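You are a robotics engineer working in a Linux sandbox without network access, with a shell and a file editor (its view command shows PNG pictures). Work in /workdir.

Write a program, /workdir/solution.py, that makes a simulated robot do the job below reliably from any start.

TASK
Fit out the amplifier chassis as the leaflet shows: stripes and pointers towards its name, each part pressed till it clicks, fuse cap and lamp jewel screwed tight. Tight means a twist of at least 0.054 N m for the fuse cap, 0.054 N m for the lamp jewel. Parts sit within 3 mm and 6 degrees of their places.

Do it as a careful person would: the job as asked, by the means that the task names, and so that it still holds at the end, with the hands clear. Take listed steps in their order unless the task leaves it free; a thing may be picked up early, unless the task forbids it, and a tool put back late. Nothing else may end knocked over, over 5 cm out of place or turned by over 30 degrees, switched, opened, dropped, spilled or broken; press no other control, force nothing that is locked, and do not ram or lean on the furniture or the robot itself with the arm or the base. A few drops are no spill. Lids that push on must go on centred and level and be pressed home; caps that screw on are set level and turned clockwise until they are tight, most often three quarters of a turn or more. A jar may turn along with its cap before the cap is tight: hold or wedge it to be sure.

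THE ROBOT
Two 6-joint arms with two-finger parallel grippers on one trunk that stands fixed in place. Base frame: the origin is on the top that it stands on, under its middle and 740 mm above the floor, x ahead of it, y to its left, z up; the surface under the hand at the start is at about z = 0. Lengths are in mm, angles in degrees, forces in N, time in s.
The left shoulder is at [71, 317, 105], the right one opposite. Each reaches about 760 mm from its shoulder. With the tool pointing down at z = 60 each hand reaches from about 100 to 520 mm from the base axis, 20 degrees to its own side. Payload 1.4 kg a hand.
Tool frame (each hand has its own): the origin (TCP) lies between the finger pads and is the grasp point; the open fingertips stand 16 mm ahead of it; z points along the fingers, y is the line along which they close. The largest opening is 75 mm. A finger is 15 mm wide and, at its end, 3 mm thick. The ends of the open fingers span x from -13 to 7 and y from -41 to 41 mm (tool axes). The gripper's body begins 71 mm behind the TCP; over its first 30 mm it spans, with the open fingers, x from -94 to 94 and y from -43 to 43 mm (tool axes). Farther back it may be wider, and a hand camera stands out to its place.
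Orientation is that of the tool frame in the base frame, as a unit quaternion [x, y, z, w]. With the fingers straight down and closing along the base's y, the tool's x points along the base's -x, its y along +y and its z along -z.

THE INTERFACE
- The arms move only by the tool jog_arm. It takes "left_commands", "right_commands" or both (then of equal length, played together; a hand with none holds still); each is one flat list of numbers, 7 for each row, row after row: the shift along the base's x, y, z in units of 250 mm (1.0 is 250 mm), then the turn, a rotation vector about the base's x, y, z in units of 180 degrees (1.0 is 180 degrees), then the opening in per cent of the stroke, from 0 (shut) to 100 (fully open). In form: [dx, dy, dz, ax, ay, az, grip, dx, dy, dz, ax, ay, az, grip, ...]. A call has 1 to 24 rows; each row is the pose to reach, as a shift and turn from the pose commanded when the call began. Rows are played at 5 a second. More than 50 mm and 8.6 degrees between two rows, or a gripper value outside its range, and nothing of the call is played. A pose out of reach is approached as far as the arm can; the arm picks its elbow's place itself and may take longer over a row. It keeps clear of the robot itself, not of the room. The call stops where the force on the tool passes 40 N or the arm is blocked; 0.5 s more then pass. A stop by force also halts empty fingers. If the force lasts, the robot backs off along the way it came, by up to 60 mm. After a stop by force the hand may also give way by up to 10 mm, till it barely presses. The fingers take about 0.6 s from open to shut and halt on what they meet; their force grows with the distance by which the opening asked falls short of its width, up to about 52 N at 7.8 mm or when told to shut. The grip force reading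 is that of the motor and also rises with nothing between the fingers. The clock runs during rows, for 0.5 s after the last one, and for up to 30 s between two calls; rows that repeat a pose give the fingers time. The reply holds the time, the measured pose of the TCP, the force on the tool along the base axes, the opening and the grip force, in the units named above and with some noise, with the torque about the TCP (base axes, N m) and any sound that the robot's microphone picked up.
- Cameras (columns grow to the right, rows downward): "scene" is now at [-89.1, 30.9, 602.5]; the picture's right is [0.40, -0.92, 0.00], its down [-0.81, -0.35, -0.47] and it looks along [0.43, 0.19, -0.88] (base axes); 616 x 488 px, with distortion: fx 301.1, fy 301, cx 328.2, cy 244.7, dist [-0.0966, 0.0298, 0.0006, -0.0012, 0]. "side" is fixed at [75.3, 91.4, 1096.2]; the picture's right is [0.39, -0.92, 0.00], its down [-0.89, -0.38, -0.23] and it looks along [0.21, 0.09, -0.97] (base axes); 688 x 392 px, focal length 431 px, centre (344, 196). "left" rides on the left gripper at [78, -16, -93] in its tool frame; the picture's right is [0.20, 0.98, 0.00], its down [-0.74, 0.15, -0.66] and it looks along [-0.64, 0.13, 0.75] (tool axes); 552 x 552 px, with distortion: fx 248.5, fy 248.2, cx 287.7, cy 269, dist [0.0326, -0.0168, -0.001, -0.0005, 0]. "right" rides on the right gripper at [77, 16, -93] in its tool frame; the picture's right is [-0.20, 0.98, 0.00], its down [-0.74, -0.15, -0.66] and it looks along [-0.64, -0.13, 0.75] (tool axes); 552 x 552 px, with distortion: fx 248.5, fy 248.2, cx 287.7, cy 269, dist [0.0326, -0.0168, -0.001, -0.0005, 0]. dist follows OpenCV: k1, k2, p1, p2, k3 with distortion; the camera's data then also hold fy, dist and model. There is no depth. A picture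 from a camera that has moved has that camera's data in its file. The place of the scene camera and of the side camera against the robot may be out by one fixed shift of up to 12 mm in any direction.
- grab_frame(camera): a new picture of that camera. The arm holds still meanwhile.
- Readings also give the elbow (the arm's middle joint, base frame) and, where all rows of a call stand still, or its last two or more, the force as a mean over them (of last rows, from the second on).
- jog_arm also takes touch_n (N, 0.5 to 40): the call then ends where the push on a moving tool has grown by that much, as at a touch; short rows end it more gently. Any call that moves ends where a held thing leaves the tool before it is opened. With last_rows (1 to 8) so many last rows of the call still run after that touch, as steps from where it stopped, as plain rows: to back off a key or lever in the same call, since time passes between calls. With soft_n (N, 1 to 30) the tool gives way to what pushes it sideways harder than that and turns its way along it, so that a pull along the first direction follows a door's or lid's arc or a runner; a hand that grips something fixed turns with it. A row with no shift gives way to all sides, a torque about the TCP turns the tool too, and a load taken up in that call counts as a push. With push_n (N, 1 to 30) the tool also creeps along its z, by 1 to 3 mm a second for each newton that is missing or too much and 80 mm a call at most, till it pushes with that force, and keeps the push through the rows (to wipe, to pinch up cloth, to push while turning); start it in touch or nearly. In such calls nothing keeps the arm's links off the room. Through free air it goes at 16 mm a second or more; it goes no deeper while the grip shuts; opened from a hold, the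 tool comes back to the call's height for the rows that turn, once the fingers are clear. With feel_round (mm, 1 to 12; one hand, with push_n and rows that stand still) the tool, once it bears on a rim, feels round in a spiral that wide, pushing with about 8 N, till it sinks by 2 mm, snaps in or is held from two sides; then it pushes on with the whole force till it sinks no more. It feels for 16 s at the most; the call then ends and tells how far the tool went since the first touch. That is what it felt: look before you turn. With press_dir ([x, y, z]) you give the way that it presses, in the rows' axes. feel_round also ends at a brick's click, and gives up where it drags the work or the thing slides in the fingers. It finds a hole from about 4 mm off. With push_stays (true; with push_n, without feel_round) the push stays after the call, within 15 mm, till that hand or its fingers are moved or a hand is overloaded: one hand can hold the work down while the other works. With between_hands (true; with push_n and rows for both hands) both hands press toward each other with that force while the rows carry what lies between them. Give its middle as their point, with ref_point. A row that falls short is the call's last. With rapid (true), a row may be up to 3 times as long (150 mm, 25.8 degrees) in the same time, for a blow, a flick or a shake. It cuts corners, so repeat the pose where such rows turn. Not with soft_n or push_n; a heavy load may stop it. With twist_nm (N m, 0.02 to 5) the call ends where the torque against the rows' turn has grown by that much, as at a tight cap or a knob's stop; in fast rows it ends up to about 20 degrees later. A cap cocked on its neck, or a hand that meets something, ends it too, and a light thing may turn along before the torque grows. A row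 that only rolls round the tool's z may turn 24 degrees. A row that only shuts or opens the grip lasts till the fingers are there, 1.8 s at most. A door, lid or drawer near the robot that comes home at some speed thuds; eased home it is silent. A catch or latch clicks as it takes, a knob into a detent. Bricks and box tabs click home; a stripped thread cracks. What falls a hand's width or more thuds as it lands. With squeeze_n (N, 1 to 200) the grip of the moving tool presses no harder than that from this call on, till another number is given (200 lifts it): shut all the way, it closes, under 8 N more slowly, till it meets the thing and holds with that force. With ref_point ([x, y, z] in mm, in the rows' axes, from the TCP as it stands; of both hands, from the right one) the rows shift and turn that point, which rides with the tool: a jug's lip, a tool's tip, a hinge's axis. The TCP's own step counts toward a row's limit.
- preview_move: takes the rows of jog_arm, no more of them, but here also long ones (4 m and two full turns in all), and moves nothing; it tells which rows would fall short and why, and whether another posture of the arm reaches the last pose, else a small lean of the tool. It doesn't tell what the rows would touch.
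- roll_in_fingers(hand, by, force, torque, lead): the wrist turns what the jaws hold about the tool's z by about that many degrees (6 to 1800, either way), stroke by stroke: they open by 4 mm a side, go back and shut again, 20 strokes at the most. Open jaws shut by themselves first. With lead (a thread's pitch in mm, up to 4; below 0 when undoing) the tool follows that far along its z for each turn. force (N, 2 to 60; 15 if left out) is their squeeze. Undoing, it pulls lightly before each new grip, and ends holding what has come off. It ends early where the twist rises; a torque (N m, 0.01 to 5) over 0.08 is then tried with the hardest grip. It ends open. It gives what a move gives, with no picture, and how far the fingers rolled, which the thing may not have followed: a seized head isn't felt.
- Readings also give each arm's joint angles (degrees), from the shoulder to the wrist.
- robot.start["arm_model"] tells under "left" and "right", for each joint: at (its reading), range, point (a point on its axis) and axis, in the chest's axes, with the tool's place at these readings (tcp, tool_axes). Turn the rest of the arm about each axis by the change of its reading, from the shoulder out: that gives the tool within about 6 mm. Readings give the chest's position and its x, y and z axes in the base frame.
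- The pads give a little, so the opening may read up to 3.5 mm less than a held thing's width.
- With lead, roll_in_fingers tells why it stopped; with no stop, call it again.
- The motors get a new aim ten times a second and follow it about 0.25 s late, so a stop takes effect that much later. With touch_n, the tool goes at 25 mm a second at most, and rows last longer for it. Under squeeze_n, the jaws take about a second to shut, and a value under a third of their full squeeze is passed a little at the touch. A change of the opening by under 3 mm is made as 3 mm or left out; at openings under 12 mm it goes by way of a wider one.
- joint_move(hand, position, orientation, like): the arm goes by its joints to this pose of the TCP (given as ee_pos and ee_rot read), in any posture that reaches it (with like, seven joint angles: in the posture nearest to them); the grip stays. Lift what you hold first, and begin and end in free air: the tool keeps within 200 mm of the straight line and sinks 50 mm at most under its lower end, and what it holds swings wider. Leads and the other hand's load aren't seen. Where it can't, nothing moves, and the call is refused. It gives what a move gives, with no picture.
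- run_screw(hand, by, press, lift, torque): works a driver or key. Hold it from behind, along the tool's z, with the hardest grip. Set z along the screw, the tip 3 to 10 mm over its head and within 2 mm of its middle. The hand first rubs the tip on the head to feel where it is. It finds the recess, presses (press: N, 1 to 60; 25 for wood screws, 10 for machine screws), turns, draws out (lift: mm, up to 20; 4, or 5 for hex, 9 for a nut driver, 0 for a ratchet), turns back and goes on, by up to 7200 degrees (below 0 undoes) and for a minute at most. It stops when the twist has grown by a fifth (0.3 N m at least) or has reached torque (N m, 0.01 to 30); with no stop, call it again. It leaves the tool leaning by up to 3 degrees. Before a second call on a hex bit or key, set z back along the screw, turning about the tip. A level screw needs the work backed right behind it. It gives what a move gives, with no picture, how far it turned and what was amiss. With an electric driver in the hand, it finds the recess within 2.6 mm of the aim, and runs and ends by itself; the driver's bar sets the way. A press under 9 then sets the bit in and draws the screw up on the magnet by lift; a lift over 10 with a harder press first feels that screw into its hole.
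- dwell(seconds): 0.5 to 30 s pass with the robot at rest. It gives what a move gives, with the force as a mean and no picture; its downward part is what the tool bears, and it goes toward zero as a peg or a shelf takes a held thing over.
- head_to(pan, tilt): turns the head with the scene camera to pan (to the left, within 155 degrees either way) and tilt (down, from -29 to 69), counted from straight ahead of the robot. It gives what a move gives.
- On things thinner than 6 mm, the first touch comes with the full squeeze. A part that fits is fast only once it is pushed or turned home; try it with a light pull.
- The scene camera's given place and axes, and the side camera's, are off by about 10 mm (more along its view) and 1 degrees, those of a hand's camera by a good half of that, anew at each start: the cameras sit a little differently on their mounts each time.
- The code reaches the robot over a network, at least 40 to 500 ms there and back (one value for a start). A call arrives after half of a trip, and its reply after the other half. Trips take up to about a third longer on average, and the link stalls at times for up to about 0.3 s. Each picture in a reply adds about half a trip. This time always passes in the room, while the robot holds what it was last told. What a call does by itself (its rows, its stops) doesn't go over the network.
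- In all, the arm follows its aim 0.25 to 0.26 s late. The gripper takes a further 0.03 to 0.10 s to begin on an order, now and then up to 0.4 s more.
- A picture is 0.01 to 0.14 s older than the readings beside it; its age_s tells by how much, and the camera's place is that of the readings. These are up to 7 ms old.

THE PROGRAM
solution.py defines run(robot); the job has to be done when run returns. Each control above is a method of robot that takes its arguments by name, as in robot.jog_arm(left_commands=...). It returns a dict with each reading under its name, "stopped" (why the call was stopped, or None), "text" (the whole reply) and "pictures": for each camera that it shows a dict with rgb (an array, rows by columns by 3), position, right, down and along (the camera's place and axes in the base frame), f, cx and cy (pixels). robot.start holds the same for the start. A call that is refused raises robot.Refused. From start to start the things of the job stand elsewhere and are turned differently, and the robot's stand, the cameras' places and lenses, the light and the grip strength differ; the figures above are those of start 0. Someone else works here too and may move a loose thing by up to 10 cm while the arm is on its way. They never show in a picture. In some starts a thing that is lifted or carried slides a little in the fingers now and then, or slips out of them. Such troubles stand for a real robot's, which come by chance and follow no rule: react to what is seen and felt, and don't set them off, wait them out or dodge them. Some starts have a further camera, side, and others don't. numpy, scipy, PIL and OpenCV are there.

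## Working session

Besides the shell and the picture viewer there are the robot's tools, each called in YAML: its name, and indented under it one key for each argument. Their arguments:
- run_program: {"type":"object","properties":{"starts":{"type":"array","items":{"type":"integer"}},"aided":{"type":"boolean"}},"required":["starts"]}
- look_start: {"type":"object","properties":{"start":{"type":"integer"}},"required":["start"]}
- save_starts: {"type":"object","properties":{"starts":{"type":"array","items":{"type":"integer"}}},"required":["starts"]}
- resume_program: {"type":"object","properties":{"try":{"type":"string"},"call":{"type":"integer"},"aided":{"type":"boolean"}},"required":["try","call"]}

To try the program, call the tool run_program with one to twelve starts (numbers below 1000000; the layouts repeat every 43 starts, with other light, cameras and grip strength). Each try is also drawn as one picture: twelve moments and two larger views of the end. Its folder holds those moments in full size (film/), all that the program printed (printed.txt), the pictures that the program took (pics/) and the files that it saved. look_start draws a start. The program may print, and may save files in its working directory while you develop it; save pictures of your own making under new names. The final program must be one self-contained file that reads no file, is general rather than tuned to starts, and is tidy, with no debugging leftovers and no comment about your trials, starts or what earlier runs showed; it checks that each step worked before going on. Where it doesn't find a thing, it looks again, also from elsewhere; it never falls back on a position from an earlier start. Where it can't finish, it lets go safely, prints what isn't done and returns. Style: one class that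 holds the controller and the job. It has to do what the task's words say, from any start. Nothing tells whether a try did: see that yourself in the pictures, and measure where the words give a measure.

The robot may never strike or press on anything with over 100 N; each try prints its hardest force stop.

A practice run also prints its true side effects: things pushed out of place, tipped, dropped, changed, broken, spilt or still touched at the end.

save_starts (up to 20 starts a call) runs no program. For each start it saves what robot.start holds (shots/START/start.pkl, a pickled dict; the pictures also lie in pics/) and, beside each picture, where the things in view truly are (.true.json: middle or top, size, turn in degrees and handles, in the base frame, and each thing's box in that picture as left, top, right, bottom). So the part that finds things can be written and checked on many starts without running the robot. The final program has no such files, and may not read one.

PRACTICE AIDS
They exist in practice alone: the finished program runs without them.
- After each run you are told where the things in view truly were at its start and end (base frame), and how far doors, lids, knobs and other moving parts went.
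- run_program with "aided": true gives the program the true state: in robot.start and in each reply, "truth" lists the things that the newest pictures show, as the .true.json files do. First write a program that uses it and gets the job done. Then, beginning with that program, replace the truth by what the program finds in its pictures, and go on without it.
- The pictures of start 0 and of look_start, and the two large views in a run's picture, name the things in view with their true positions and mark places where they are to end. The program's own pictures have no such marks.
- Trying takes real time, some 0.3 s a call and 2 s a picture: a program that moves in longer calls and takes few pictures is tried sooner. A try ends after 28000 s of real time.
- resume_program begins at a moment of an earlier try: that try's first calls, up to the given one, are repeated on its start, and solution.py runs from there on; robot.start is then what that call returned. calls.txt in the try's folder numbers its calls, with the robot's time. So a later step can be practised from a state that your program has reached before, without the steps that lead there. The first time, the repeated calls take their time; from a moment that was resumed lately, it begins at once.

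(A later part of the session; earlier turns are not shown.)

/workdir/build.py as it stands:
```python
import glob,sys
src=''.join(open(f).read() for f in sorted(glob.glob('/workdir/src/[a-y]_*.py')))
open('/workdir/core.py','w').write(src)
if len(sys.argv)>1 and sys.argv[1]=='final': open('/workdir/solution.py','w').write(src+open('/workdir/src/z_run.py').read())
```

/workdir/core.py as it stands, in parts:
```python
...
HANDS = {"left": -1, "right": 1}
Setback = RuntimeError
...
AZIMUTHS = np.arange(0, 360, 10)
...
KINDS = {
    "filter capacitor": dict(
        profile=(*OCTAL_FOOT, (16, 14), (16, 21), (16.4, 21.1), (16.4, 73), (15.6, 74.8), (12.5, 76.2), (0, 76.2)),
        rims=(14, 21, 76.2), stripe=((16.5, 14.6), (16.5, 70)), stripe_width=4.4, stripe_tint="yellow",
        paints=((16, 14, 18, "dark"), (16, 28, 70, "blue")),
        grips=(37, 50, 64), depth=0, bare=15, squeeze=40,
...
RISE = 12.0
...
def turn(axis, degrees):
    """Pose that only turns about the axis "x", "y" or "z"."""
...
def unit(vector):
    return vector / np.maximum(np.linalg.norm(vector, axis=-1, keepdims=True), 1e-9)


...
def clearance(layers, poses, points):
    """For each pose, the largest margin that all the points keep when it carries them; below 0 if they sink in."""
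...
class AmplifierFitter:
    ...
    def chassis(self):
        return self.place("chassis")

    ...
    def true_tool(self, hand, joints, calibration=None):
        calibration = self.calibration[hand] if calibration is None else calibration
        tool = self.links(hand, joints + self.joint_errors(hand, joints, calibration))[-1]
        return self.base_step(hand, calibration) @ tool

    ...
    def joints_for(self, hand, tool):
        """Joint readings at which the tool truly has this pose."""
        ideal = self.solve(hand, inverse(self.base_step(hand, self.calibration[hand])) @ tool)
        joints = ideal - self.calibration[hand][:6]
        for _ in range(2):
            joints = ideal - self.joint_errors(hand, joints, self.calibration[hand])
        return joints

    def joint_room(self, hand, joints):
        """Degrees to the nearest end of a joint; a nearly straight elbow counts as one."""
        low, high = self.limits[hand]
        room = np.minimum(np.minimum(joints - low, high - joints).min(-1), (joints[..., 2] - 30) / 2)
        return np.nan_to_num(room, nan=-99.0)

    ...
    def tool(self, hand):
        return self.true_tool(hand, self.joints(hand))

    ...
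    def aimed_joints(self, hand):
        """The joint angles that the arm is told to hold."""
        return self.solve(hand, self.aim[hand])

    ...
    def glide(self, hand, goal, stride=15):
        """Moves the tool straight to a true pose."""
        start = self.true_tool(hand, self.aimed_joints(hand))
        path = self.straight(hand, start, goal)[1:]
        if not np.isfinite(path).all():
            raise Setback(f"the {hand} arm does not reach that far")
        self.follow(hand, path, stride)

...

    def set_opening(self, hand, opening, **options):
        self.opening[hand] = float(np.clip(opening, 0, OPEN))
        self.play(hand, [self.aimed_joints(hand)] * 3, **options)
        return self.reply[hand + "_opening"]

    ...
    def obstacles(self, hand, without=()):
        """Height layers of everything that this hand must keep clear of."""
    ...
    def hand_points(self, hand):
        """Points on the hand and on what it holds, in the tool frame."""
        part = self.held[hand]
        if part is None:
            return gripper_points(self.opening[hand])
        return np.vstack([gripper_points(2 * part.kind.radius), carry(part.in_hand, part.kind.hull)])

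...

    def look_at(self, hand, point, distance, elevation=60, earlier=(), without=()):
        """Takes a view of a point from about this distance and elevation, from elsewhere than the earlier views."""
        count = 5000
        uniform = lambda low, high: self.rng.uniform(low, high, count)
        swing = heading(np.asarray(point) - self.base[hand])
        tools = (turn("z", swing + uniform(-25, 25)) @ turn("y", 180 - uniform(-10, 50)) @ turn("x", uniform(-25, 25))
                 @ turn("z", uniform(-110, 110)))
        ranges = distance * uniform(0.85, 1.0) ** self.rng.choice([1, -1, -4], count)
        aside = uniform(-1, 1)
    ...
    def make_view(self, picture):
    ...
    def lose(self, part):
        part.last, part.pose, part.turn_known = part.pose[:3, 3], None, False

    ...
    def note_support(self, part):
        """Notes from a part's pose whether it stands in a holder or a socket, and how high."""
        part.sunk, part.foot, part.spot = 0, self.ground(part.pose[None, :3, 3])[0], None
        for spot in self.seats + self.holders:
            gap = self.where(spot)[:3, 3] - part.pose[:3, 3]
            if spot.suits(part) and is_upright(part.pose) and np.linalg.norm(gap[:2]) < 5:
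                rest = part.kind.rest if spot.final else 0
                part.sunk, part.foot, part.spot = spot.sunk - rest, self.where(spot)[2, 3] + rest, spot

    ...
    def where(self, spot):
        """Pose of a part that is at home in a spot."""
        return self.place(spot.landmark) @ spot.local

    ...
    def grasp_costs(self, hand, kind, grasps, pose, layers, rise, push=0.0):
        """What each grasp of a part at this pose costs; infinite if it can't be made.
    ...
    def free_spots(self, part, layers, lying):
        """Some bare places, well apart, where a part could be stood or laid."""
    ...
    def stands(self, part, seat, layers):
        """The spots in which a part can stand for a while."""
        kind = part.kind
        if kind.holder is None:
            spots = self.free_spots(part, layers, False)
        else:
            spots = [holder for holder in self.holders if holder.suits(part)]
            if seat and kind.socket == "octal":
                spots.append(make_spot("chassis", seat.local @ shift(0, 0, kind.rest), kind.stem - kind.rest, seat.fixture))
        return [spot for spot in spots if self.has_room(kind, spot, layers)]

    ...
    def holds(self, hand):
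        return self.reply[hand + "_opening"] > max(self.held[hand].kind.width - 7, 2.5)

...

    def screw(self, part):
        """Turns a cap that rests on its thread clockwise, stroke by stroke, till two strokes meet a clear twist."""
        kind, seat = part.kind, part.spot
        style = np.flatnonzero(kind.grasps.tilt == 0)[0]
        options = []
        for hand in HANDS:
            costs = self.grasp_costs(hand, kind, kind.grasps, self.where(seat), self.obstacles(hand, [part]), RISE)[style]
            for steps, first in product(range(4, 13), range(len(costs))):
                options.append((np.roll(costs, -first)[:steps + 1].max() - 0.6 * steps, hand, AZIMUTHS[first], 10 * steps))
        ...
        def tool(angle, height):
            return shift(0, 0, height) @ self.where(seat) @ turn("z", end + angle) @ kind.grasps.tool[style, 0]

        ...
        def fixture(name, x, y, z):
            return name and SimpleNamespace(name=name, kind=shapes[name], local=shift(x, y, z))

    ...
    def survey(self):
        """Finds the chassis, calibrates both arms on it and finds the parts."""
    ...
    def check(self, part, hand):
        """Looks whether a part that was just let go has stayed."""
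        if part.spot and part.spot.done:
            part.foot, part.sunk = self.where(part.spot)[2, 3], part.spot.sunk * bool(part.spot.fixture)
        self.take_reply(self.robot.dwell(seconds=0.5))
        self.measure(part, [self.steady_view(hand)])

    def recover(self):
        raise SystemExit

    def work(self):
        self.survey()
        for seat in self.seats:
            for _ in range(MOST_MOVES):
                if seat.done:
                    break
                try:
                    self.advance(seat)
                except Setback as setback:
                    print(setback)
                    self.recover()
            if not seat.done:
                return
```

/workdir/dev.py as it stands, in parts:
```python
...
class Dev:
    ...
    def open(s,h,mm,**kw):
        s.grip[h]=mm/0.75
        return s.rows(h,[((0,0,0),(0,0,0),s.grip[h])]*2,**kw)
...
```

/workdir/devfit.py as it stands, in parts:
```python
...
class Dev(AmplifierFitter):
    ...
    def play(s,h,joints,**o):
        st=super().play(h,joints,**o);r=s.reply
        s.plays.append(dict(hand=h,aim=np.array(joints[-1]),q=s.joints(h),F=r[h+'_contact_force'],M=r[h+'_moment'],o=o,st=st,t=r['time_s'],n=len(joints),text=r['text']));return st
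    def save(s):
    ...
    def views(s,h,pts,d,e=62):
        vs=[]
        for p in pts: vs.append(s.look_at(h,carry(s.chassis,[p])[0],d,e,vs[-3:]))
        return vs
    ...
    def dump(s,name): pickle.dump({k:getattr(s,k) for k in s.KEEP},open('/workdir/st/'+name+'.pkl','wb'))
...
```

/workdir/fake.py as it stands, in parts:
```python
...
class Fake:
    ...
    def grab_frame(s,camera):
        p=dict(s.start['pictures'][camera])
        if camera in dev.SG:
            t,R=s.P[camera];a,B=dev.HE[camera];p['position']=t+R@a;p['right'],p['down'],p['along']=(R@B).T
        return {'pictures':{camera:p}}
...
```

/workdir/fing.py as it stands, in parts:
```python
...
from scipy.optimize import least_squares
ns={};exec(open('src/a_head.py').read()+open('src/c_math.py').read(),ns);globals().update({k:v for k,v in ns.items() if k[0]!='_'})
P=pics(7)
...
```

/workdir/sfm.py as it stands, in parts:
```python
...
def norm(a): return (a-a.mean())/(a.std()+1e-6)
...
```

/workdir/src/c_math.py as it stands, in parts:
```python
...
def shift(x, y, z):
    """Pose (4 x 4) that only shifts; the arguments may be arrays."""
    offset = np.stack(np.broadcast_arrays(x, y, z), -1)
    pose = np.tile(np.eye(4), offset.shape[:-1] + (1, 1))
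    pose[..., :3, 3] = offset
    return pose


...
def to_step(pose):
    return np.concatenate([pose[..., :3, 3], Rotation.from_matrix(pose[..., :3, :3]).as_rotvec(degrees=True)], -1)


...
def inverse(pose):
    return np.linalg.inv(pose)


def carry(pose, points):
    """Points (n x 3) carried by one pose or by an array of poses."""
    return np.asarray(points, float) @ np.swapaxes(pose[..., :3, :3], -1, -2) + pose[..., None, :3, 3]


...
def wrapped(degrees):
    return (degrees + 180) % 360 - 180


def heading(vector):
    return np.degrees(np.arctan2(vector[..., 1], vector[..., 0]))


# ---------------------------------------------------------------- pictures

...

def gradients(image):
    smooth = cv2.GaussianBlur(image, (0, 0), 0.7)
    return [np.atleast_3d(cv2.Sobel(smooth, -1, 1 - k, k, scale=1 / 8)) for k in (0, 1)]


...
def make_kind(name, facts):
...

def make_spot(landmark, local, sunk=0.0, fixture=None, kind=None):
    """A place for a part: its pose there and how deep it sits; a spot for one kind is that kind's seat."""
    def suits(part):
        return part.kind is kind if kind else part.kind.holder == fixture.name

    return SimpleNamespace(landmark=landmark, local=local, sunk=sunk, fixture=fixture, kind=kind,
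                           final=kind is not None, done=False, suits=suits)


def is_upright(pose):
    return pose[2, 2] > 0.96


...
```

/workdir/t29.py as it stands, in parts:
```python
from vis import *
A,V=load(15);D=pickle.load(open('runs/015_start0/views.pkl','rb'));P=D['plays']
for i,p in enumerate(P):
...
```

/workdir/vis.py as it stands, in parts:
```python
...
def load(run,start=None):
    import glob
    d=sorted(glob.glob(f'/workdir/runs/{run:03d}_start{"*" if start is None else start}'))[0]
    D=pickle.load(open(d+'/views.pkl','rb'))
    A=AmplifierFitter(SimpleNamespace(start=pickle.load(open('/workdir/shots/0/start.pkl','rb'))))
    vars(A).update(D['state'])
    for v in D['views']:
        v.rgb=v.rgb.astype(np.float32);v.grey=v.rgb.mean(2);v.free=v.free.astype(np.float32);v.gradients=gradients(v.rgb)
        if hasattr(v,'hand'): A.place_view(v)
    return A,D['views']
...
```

```bash
cd /workdir && python3 - <<'E'
import re
p='src/c_math.py';s=open(p).read()
a=s.index('def make_spot');b=s.index('def is_upright')
s=s[:a]+'''def make_spot(landmark, local, sunk=0.0, fixture=None, kind=None):
    """A place for a part: its pose there and how deep it sits; a spot for one kind is that kind's seat."""
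    return SimpleNamespace(landmark=landmark, local=local, sunk=sunk, fixture=fixture, kind=kind,
                           final=kind is not None, done=False)


def suits(spot, part):
    return spot.kind is part.kind if spot.final else spot.fixture.name == part.kind.holder


'''+s[b:]
open(p,'w').write(s)
for p in ('src/g_find.py','src/h_move.py'):
    s=open(p).read();s=s.replace('spot.suits(part)','suits(spot, part)').replace('holder.suits(part)','suits(holder, part)');open(p,'w').write(s)
E
cat > devjob.py <<'E'
"""development subclass: logs, compares with the truth, writes checkpoints"""
import sys; sys.path.insert(0,'/workdir')
from core import *
import core,pickle,time,traceback,os,glob
np.set_printoptions(precision=1,suppress=True,linewidth=200)
HT=dict(zip(KINDS,(74,88,98,58,64,32,20,25,20)))
class Proxy:
    def __init__(s,robot,n=0): s.r=robot;s.n=n;s.start=robot.start;s.Refused=robot.Refused
    def __getattr__(s,k):
        f=getattr(s.r,k)
        def call(**a):
            s.n+=1
            return f(**a)
        return call
def f1(a): return '['+' '.join(f'{x:.1f}' for x in np.ravel(a))+']'
class Dev(AmplifierFitter):
    SKIP=('robot','reply','log','file','t0','truth','stop_after')
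    def __init__(s,robot,n=0):
        s.setup();super().__init__(Proxy(robot,n))
    def setup(s):
        s.log=[];s.t0=time.process_time();s.truth=None;s.file=open('log.txt','w',buffering=1);s.stop_after=None
    def say(s,*a): print(f'{s.robot.n:4d} {s.reply["time_s"]:5.0f}s',*a,file=s.file)
    def grab(s,camera):
        r=s.robot.grab_frame(camera=camera);v=s.make_view(r['pictures'][camera]);v.truth=s.truth=r.get('truth');v.camera=camera;v.call=s.robot.n
        return v
    def steady_view(s,h):
        v=super().steady_view(h);s.keep(v);return v
    def keep(s,v):
        w={k:x for k,x in vars(v).items() if k not in('gradients','grey','rgb','free','tints','open')}
        w['places']=list(s.places);w['parts']=[(p.kind.name,p.pose,getattr(p,'sunk',0)) for p in s.parts];s.log.append(w)
    def W(s):
        c=s.chassis[:3,3];return s.chassis@shift(-(290 if c[0]<315 else 340),-round(c[1]/50)*50,-50)
    def true_of(s,part,pose=None):
        pose=part.pose if pose is None else pose
        ts=[t for t in s.truth or () if t['name']==part.kind.name]
        if not ts or pose is None: return None
        c=carry(pose,[(0,0,HT[part.kind.name]/2)])[0]
        t=min(ts,key=lambda t:np.linalg.norm(carry(s.W(),[t['centre']])[0]-c))
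        return t,c-carry(s.W(),[t['centre']])[0]
    def describe(s,part,pose=None):
        pose=part.pose if pose is None else pose
        if pose is None: return 'nowhere'
        L=inverse(s.chassis)@pose;tilt=np.degrees(np.arccos(min(1,L[2,2])))
        out=f'{part.kind.name} at {f1(L[:3,3])} yaw {heading(L[:3,0]):.1f} tilt {tilt:.1f}'
        t=s.true_of(part,pose)
        if t: out+=f' | err {f1(t[1])} true yaw {wrapped(t[0]["yaw"]+90):.0f} tilt {t[0]["tilt"]} foot {t[0]["foot_top_z"][0]-50:.0f}'
        return out
    def play(s,h,joints,**o):
        try: super().play(h,joints,**o)
        finally:
            for l in s.reply['text'].split('\n'):
                if 'heard' in l or 'slid' in l or 'left the' in l: s.say('   !',l[:150])
    def judge(s,part,pose,views):
        r=super().judge(part,pose,views);s.last_sure=r[1];return r
    def measure(s,part,views):
        ok=super().measure(part,views);s.say('  measure',ok,f'{s.last_sure:.2f}',s.describe(part),'known' if part.turn_known else '','marks',views[-1].marks,'wob',f1(to_step(views[-1].wobble)));return ok
    def measure_held(s,hand,view,striped):
        p=s.held[hand];g=p.gripped
        try: super().measure_held(hand,view,striped)
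        finally: s.say('  held',s.describe(p),'vs grip',f1(to_step(inverse(g)@p.in_hand)),'marks',view.marks,'wob',f1(to_step(view.wobble)))
    def plan_move(s,part,seat):
        t=time.process_time();m=super().plan_move(part,seat)
        if m:
            g=m.grasp;s.say(' plan',part.kind.name,f1((inverse(s.chassis)@part.pose)[:3,3]),f'{m.hand} cost {m.cost:.1f} tilt {np.degrees(np.arccos(-g[2,2])):.0f} az {heading(g[:3,1])-90:.0f} h {g[2,3]:.0f} yaw {m.yaw}','final' if m.spot.final else 'via '+f1((inverse(s.chassis)@s.where(m.spot))[:3,3]),f'{time.process_time()-t:.1f}s')
        else: s.say(' plan',part.kind.name,'NONE',f'{time.process_time()-t:.1f}s')
        return m
    def pick(s,m):
        s.say('PICK',m.hand,s.describe(m.part));super().pick(m);s.say('  opening',s.reply[m.hand+'_opening'])
    def put(s,hand,spot,yaw,retreat):
        s.say('PUT',f1((inverse(s.chassis)@s.where(spot))[:3,3]),f'yaw {yaw:.0f}');super().put(hand,spot,yaw,retreat)
    def lower(s,hand,tool,top,bottom):
        r=super().lower(hand,tool,top,bottom);s.say('  lower',f1(s.foot_gap(hand,tool)),'F',f1(s.reply[hand+'_contact_force']));return r
    def foot_gap(s,hand,tool):
        r=super().foot_gap(hand,tool)
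        if sys._getframe(1).f_code.co_name=='press': s.say('    gap',f1(r),'F',f1(s.reply[hand+'_contact_force']))
        return r
    def press(s,hand,tool):
        r=super().press(hand,tool);s.say('  press',r,f1(s.foot_gap(hand,tool)));return r
    def advance(s,seat):
        pickle.dump({k:x for k,x in vars(s).items() if k not in s.SKIP},open(f'ck{s.robot.n}.pkl','wb'))
        s.say('=== seat',next(k for k,x in enumerate(s.seats) if x is seat),seat.kind.name,f'cpu {time.process_time()-s.t0:.0f}')
        if s.stop_after is not None and s.seats[s.stop_after].done: raise SystemExit
        try: super().advance(seat)
        except Setback as e: s.say('SETBACK',e);raise
    def go(s,what):
        try: what()
        except SystemExit: s.say('exit')
        except Exception: s.say(traceback.format_exc());print(traceback.format_exc()[-600:])
        finally:
            s.say('done',sum(x.done for x in s.seats),f'cpu {time.process_time()-s.t0:.0f}');print('done',sum(x.done for x in s.seats))
            pickle.dump(s.log,open('views.pkl','wb'))
def rundir(run,start=None): return sorted(glob.glob(f'/workdir/runs/{run:03d}_start{"*" if start is None else start}'))[0]
def restored(run,call,robot=None,start=None):
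    A=Dev.__new__(Dev);A.setup();vars(A).update(pickle.load(open(f'{rundir(run,start)}/ck{call}.pkl','rb')))
    for n,k in A.kinds.items(): vars(k).update(vars(make_kind(n,KINDS[n])))
    if robot: A.robot=Proxy(robot,call);A.reply=robot.start
    else: A.robot=SimpleNamespace(n=call);A.reply={'time_s':0};A.file=sys.stdout
    return A
E
python3 - <<'E'
p='/workdir/src/j_job.py';s=open(p).read()
s=s.replace('''    def work(self):
        self.survey()
        for seat''','''    def work(self):
        self.survey()
        self.fit_out()

    def fit_out(self):
        for seat''')
open(p,'w').write(s)
E
cat > solution.py <<'E'
import sys; sys.path.insert(0,'/workdir')
from devjob import *
def run(robot):
    A=Dev(robot);A.go(A.work)
E
cat > lg.sh <<'E'
#!/bin/bash
d=$(ls -d /workdir/runs/${1:-}* | tail -1); cut -c1-${W:-220} $d/log.txt
E
chmod +x lg.sh; python3 build.py; python3 -c "import devjob"; ls runs/024*/pics | head; ls runs/005*/pics | head -5; du -sh runs; df -h . | tail -1
```

```text
058_left.json
058_left.png
060_scene.json
060_scene.png
067_scene.json
067_scene.png
070_scene.json
070_scene.png
073_scene.json
073_scene.png
000_left.json
000_left.png
000_right.json
000_right.png
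000_scene.json
779M	runs
/dev/vda        252G  3.0G   79G   4% /
```

run_program:
  starts: [0]
  aided: true

```text
start 0: the program ran to its end; ended at 186 s after 79 calls; force stops 0; side effects: none; picture: runs/025_start0/film.png
truly, at the start (base frame, mm): filter capacitor middle [340.0, 590.0, 44.0], turned -87.0 degrees; filter capacitor middle [340.0, 430.0, 44.0], turned -80.0 degrees; rectifier valve middle [417.0, 590.0, 56.0], turned -83.0 degrees; power valve middle [417.0, 510.0, 51.0], turned -97.0 degrees; power valve middle [417.0, 430.0, 51.0], turned -95.0 degrees; preamp valve middle [263.0, 590.0, 38.0], turned -81.0 degrees; preamp valve middle [263.0, 510.0, 38.0], turned -102.0 degrees; preamp valve middle [263.0, 430.0, 38.0], turned -82.0 degrees; valve shield middle [417.0, -30.0, 37.0], turned -83.0 degrees; valve shield middle [417.0, -110.0, 37.0], turned -91.0 degrees; valve shield middle [417.0, -190.0, 37.0], turned -95.0 degrees; control knob middle [340.0, -30.0, 15.0], turned -95.0 degrees; control knob middle [340.0, -110.0, 15.0], turned -96.0 degrees; control knob middle [340.0, -190.0, 15.0], turned -91.0 degrees; fuse cap middle [263.0, -110.0, 18.0], turned -90.0 degrees; lamp jewel middle [263.0, -190.0, 15.0], turned -90.0 degrees
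truly, at the end (base frame, mm): filter capacitor middle [412.0, 169.0, 87.0], turned -90.0 degrees; filter capacitor middle [340.0, 430.0, 44.0], turned -80.0 degrees; rectifier valve middle [417.0, 590.0, 56.0], turned -83.0 degrees; power valve middle [417.0, 510.0, 51.0], turned -97.0 degrees; power valve middle [417.0, 430.0, 51.0], turned -95.0 degrees; preamp valve middle [263.0, 590.0, 38.0], turned -81.0 degrees; preamp valve middle [263.0, 510.0, 38.0], turned -102.0 degrees; preamp valve middle [263.0, 430.0, 38.0], turned -82.0 degrees; valve shield middle [417.0, -30.0, 37.0], turned -83.0 degrees; valve shield middle [417.0, -110.0, 37.0], turned -91.0 degrees; valve shield middle [417.0, -190.0, 37.0], turned -95.0 degrees; control knob middle [340.0, -30.0, 15.0], turned -95.0 degrees; control knob middle [340.0, -110.0, 15.0], turned -96.0 degrees; control knob middle [340.0, -190.0, 15.0], turned -91.0 degrees; fuse cap middle [263.0, -110.0, 18.0], turned -90.0 degrees; lamp jewel middle [263.0, -190.0, 15.0], turned -90.0 degrees
a filter capacitor stands otherwise than it seemed
done 1
```

```bash
cd /workdir && ./lg.sh
```

```text
  43    93s   measure True 1.89 filter capacitor at [-0.6 230.2 -42.3] yaw 73.9 tilt 0.7 | err [-0.5 0.7 0.7] true yaw 10 tilt 0 foot -43  marks 0 wob [-0.4 0.1 0.1 0.1 -0.1 -0.0]
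  43    93s   measure True 1.84 filter capacitor at [-0.3 390.7 -42.4] yaw 2.7 tilt 0.1 | err [-0.3 0.7 0.6] true yaw 3 tilt 0 foot -43 known marks 0 wob [-0.4 0.1 0.1 0.1 -0.1 -0.0]
  43    93s   measure True 1.43 power valve at [76.4 231.1 -43.0] yaw -3.8 tilt 0.3 | err [-0.8 1.2 0.0] true yaw -5 tilt 0 foot -43 known marks 0 wob [-0.4 0.1 0.1 0.1 -0.1 -0.0]
  43    93s   measure True 1.52 power valve at [76.8 310.4 -43.1] yaw -6.1 tilt 0.8 | err [-0.6 0.9 -0.1] true yaw -7 tilt 0 foot -43 known marks 0 wob [-0.4 0.1 0.1 0.1 -0.1 -0.0]
  43    93s   measure True 1.12 rectifier valve at [76.2 391.2 -41.6] yaw 8.2 tilt 0.4 | err [-0.7 0.9 1.4] true yaw 7 tilt 0 foot -43 known marks 0 wob [-0.4 0.1 0.1 0.1 -0.1 -0.0]
  43    93s   measure True 1.79 preamp valve at [-77.2 229.8 -40.3] yaw 67.4 tilt 1.3 | err [-0.2 0.5 0.7] true yaw 8 tilt 0 foot -41  marks 0 wob [-0.4 0.1 0.1 0.1 -0.1 -0.0]
  43    93s   measure True 1.71 preamp valve at [-77.2 310.6 -40.5] yaw 40.1 tilt 0.5 | err [-0.0 0.8 0.5] true yaw -12 tilt 0 foot -41  marks 0 wob [-0.4 0.1 0.1 0.1 -0.1 -0.0]
  43    93s   measure True 1.61 preamp valve at [-77.3 390.6 -40.9] yaw 30.8 tilt 0.1 | err [-0.3 0.5 0.1] true yaw 9 tilt 0 foot -41  marks 0 wob [-0.4 0.1 0.1 0.1 -0.1 -0.0]
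  43    93s   measure True 1.57 valve shield at [76.8 -230.6 -44.0] yaw -0.0 tilt 0.6 | err [-0.1 -0.3 1.0] true yaw 7 tilt 0 foot -45  marks 0 wob [0.1 0.0 -0.2 -0.0 -0.0 0.0]
  43    93s   measure True 1.51 valve shield at [76.5 -309.8 -44.2] yaw -0.0 tilt 0.8 | err [-0.1 -0.1 0.8] true yaw -1 tilt 0 foot -45  marks 0 wob [0.1 0.0 -0.2 -0.0 -0.0 0.0]
  43    93s   measure True 1.52 valve shield at [78.4 -390.7 -45.1] yaw -0.0 tilt 0.0 | err [1.4 -0.6 -0.1] true yaw -5 tilt 0 foot -45  marks 0 wob [0.1 0.0 -0.2 -0.0 -0.0 0.0]
  43    93s   measure True 1.17 glass fuse at [-76.8 -230.1 -45.1] yaw -0.0 tilt 0.3 | err [0.1 -0.1 -0.1] true yaw 0 tilt 0 foot -45  marks 0 wob [0.1 0.0 -0.2 -0.0 -0.0 0.0]
  43    93s   measure True 1.78 lamp jewel at [-76.9 -390.0 -44.0] yaw -0.0 tilt 0.2  marks 0 wob [0.1 0.0 -0.2 -0.0 -0.0 0.0]
  43    93s   measure True 1.93 fuse cap at [-76.9 -310.0 -43.5] yaw -0.0 tilt 0.9 | err [-0.1 -0.1 1.0] true yaw 0 tilt 0 foot -45  marks 0 wob [0.1 0.0 -0.2 -0.0 -0.0 0.0]
  43    93s   measure True 1.82 control knob at [-0.0 -230.1 -44.1] yaw -6.9 tilt 0.3 | err [-0.1 -0.1 0.9] true yaw -5 tilt 0 foot -45 known marks 0 wob [0.1 0.0 -0.2 -0.0 -0.0 0.0]
  43    93s   measure True 1.79 control knob at [-0.1 -310.2 -43.8] yaw -5.4 tilt 0.2 | err [-0.1 -0.2 1.2] true yaw -6 tilt 0 foot -45 known marks 0 wob [0.1 0.0 -0.2 -0.0 -0.0 0.0]
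  43    93s   measure True 1.83 control knob at [-0.3 -390.1 -43.5] yaw -2.2 tilt 0.4 | err [-0.2 -0.2 1.5] true yaw -1 tilt 0 foot -45 known marks 0 wob [0.1 0.0 -0.2 -0.0 -0.0 0.0]
  43    93s === seat 0 filter capacitor cpu 18
  43    93s  plan filter capacitor [-0.6 230.2 -42.3] left cost 11.3 tilt 20 az -60 h 63 yaw 70 via [0.0 230.4 -43.0] 0.5s
  43    93s  plan filter capacitor [-0.3 390.7 -42.4] left cost 3.3 tilt 20 az 0 h 63 yaw 0 final 0.3s
  43    93s PICK left filter capacitor at [-0.3 390.7 -42.4] yaw 2.7 tilt 0.1 | err [-0.3 0.7 0.6] true yaw 3 tilt 0 foot -43
  48   114s   measure True 1.62 filter capacitor at [0.7 390.3 -43.4] yaw 2.2 tilt 0.2 | err [0.8 0.4 -0.4] true yaw 3 tilt 0 foot -43 known marks 0 wob [0.3 -0.2 0.1 -0.1 0.1 -0.0]
  51   120s   measure True 1.31 filter capacitor at [0.2 390.6 -43.0] yaw 2.7 tilt 0.2 | err [0.3 0.4 -0.0] true yaw 3 tilt 0 foot -43 known marks 0 wob [0.3 -0.1 0.2 -0.1 0.1 -0.0]
  53   124s   opening 31.7
  53   124s PUT [72.0 -31.0 0.0] yaw 0
  59   141s   held filter capacitor at [71.2 -33.9 25.6] yaw 0.1 tilt 0.8 | err [0.9 -0.4 0.6] true yaw 0 tilt 0 foot 25 vs grip [0.5 -0.2 0.1 -0.4 -0.5 0.0] marks 3 wob [0.4 -1.1 0.1 0.1 0.0 0.1]
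  64   153s   held filter capacitor at [71.9 -31.1 18.0] yaw 0.3 tilt 0.2 | err [1.0 -0.0 -0.0] true yaw 0 tilt 0 foot 18 vs grip [0.4 -0.1 -0.0 -0.3 -0.3 0.3] marks 3 wob [0.3 -0.3 0.2 0.1 -0.0 0.1]
  66   159s   lower [1.5 0.1 8.7] F [0.2 0.4 2.6]
  66   159s     gap [1.5 0.1 8.7] F [0.2 0.4 2.6]
  67   161s     gap [0.5 -0.3 3.5] F [0.3 -0.4 6.9]
  68   163s     gap [-0.8 0.6 1.1] F [-0.5 -1.0 13.4]
  69   165s    ! heard: snap
  70   168s     gap [1.0 0.9 -0.5] F [-0.8 -1.0 -1.8]
  70   168s   press True [1.0 0.9 -0.5]
  74   173s   measure True 1.52 filter capacitor at [72.1 -31.1 -0.3] yaw -0.1 tilt 0.1 | err [0.2 -0.2 -0.3] true yaw 0 tilt 0 foot 0 known marks 4 wob [0.1 0.1 0.2 -0.0 -0.1 -0.1]
  74   173s === seat 1 filter capacitor cpu 22
  74   173s  plan filter capacitor [-1.6 230.1 -42.3] left cost 11.2 tilt 20 az -60 h 63 yaw 70 via [0.0 230.5 -43.0] 0.6s
  74   173s PICK left filter capacitor at [-1.6 230.1 -42.3] yaw 74.0 tilt 0.7 | err [-1.5 0.6 0.7] true yaw 10 tilt 0 foot -43
  79   186s   measure True 1.70 filter capacitor at [-0.0 229.9 -43.1] yaw 8.6 tilt 0.2 | err [0.1 -0.0 -0.1] true yaw 10 tilt 0 foot -43 known marks 2 wob [0.1 -0.5 -0.1 -0.1 -0.1 0.1]
  79   186s SETBACK a filter capacitor stands otherwise than it seemed
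  79   186s exit
  79   186s done 1 cpu 23
```

```bash
cd /workdir && python3 - <<'E'
p='src/j_job.py';s=open(p).read()
s=s.replace('''    def recover(self):
        raise SystemExit
''','''    def recover(self):
        """After a setback: draws the hands clear, and puts down what they still hold."""
        for hand in HANDS:
            part = self.held[hand]
            if part is not None and not self.holds(hand):
                self.held[hand], part.pose = None, self.tool(hand) @ part.in_hand
                self.lose(part)
            self.back_out(hand)
            if self.held[hand] is not None:
                self.set_aside(hand)
''')
s=s.replace('''                try:
                    self.advance(seat)
                except Setback as setback:
                    print(setback)
                    self.recover()
''','''                try:
                    self.recover()
                    self.advance(seat)
                except Setback as setback:
                    print(setback)
''')
open(p,'w').write(s)
p='src/e_plan.py';s=open(p).read()
s=s.replace('''    def look_at(self''','''    def back_out(self, hand):
        """Draws the hand straight out of a tight place: up, or if it is empty also back along its fingers."""
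        start = self.true_tool(hand, self.aimed_joints(hand))
        ways = unit([0, 0, 1] - np.outer([0] if self.held[hand] else [0, 1, 9], start[:3, 2]))
        goals = shift(*np.multiply.outer(ways.T, np.arange(0, 90, 6))) @ start
        room = clearance(self.obstacles(hand), goals, self.hand_points(hand)).clip(None, 6)
        within = np.cumprod(self.joint_room(hand, self.joints_for(hand, goals)) > 0.5, 1)
        room = np.where(within, room, room[:, :1] - 1)
        way = room.sum(1).argmax()
        if room[way].argmax():
            self.glide(hand, goals[way, room[way].argmax()], 8)

    def look_at(self''')
open(p,'w').write(s)
p='src/i_hand.py';s=open(p).read()
s=s.replace('''    def screw(self''','''    def set_aside(self, hand):
        """Stands or lays the held part wherever the hand can put it down as it holds it."""
        part, layers = self.held[hand], self.obstacles(hand)
        part.pose = self.tool(hand) @ part.in_hand
        grasps = SimpleNamespace(tool=turn("z", AZIMUTHS)[None] @ inverse(part.in_hand), tilt=np.zeros(1), retreat=np.full(1, 35))
        for spots in (self.stands(part, None, layers), self.free_spots(part, layers, True)):
            costs = np.array([self.grasp_costs(hand, part.kind, grasps, self.where(spot), layers, spot.sunk + RISE)[0] for spot in spots])
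            if np.isfinite(costs).any():
                best, azimuth = np.unravel_index((costs + self.rng.uniform(0, 3, costs.shape)).argmin(), costs.shape)
                self.put(hand, spots[best], -AZIMUTHS[azimuth], grasps.retreat[0])
                return self.check(part, hand)
        raise Setback(f"there is no place to put a {part.kind.name} down")

    def screw(self''')
open(p,'w').write(s)
E
python3 build.py; python3 - <<'E'
import sys;sys.path.insert(0,'/workdir')
from core import *
a=np.random.rand(3,3);print(shift(*np.multiply.outer(a.T, np.arange(0, 90, 6))).shape)
E
```

```text
(3, 15, 4, 4)
```

```bash
cd /workdir && sed -i 's/spots\[best\], -AZIMUTHS\[azimuth\]/spots[best], AZIMUTHS[azimuth]/' src/i_hand.py && python3 build.py && cat > solution.py <<'E'
import sys; sys.path.insert(0,'/workdir')
from devjob import *
def run(robot):
    A=Dev(robot);A.go(A.work)
E
python3 - <<'E'
p='/workdir/devjob.py';s=open(p).read()
s=s.replace('''        except Setback as e: s.say('SETBACK',e);raise
''','''        except Setback as e:
            s.say('SETBACK',e);s.count=getattr(s,'count',0)+1
            if s.count>getattr(s,'most',8): raise SystemExit
            raise
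''')
open(p,'w').write(s)
E
```

```text
(no output)
```

run_program:
  starts: [0]
  aided: true

```text
start 0: the program ran to its end; ended at 937 s after 428 calls; force stops 0; side effects: none; picture: runs/026_start0/film.png
truly, at the start (base frame, mm): filter capacitor middle [340.0, 590.0, 44.0], turned -87.0 degrees; filter capacitor middle [340.0, 430.0, 44.0], turned -80.0 degrees; rectifier valve middle [417.0, 590.0, 56.0], turned -83.0 degrees; power valve middle [417.0, 510.0, 51.0], turned -97.0 degrees; power valve middle [417.0, 430.0, 51.0], turned -95.0 degrees; preamp valve middle [263.0, 590.0, 38.0], turned -81.0 degrees; preamp valve middle [263.0, 510.0, 38.0], turned -102.0 degrees; preamp valve middle [263.0, 430.0, 38.0], turned -82.0 degrees; valve shield middle [417.0, -30.0, 37.0], turned -83.0 degrees; valve shield middle [417.0, -110.0, 37.0], turned -91.0 degrees; valve shield middle [417.0, -190.0, 37.0], turned -95.0 degrees; control knob middle [340.0, -30.0, 15.0], turned -95.0 degrees; control knob middle [340.0, -110.0, 15.0], turned -96.0 degrees; control knob middle [340.0, -190.0, 15.0], turned -91.0 degrees; fuse cap middle [263.0, -110.0, 18.0], turned -90.0 degrees; lamp jewel middle [263.0, -190.0, 15.0], turned -90.0 degrees
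truly, at the end (base frame, mm): filter capacitor middle [411.0, 231.0, 87.0], turned -90.0 degrees; filter capacitor middle [411.0, 169.0, 87.0], turned -90.0 degrees; rectifier valve middle [340.0, 308.0, 99.0], turned -91.0 degrees; power valve middle [340.0, 240.0, 94.0], turned -88.0 degrees; power valve middle [339.0, 172.0, 94.0], turned -90.0 degrees; preamp valve middle [263.0, 510.0, 38.0], turned -102.0 degrees; preamp valve middle [263.0, 430.0, 38.0], turned 123.0 degrees; valve shield middle [417.0, -30.0, 37.0], turned -83.0 degrees; valve shield middle [417.0, -110.0, 37.0], turned -91.0 degrees; valve shield middle [417.0, -190.0, 37.0], turned -95.0 degrees; control knob middle [340.0, -30.0, 15.0], turned -95.0 degrees; control knob middle [340.0, -110.0, 15.0], turned -96.0 degrees; control knob middle [340.0, -190.0, 15.0], turned -91.0 degrees; fuse cap middle [263.0, -110.0, 18.0], turned -90.0 degrees; lamp jewel middle [263.0, -190.0, 15.0], turned -90.0 degrees; valve tray middle [340.0, 510.0, 10.0], turned -90.0 degrees
a filter capacitor stands otherwise than it seemed
a filter capacitor stands otherwise than it seemed
a preamp valve stands otherwise than it seemed
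a preamp valve stands otherwise than it seemed
a preamp valve sits too badly in the fingers
a preamp valve does not go into its place
a preamp valve is not where it was
a preamp valve stands otherwise than it seemed
done 5
```

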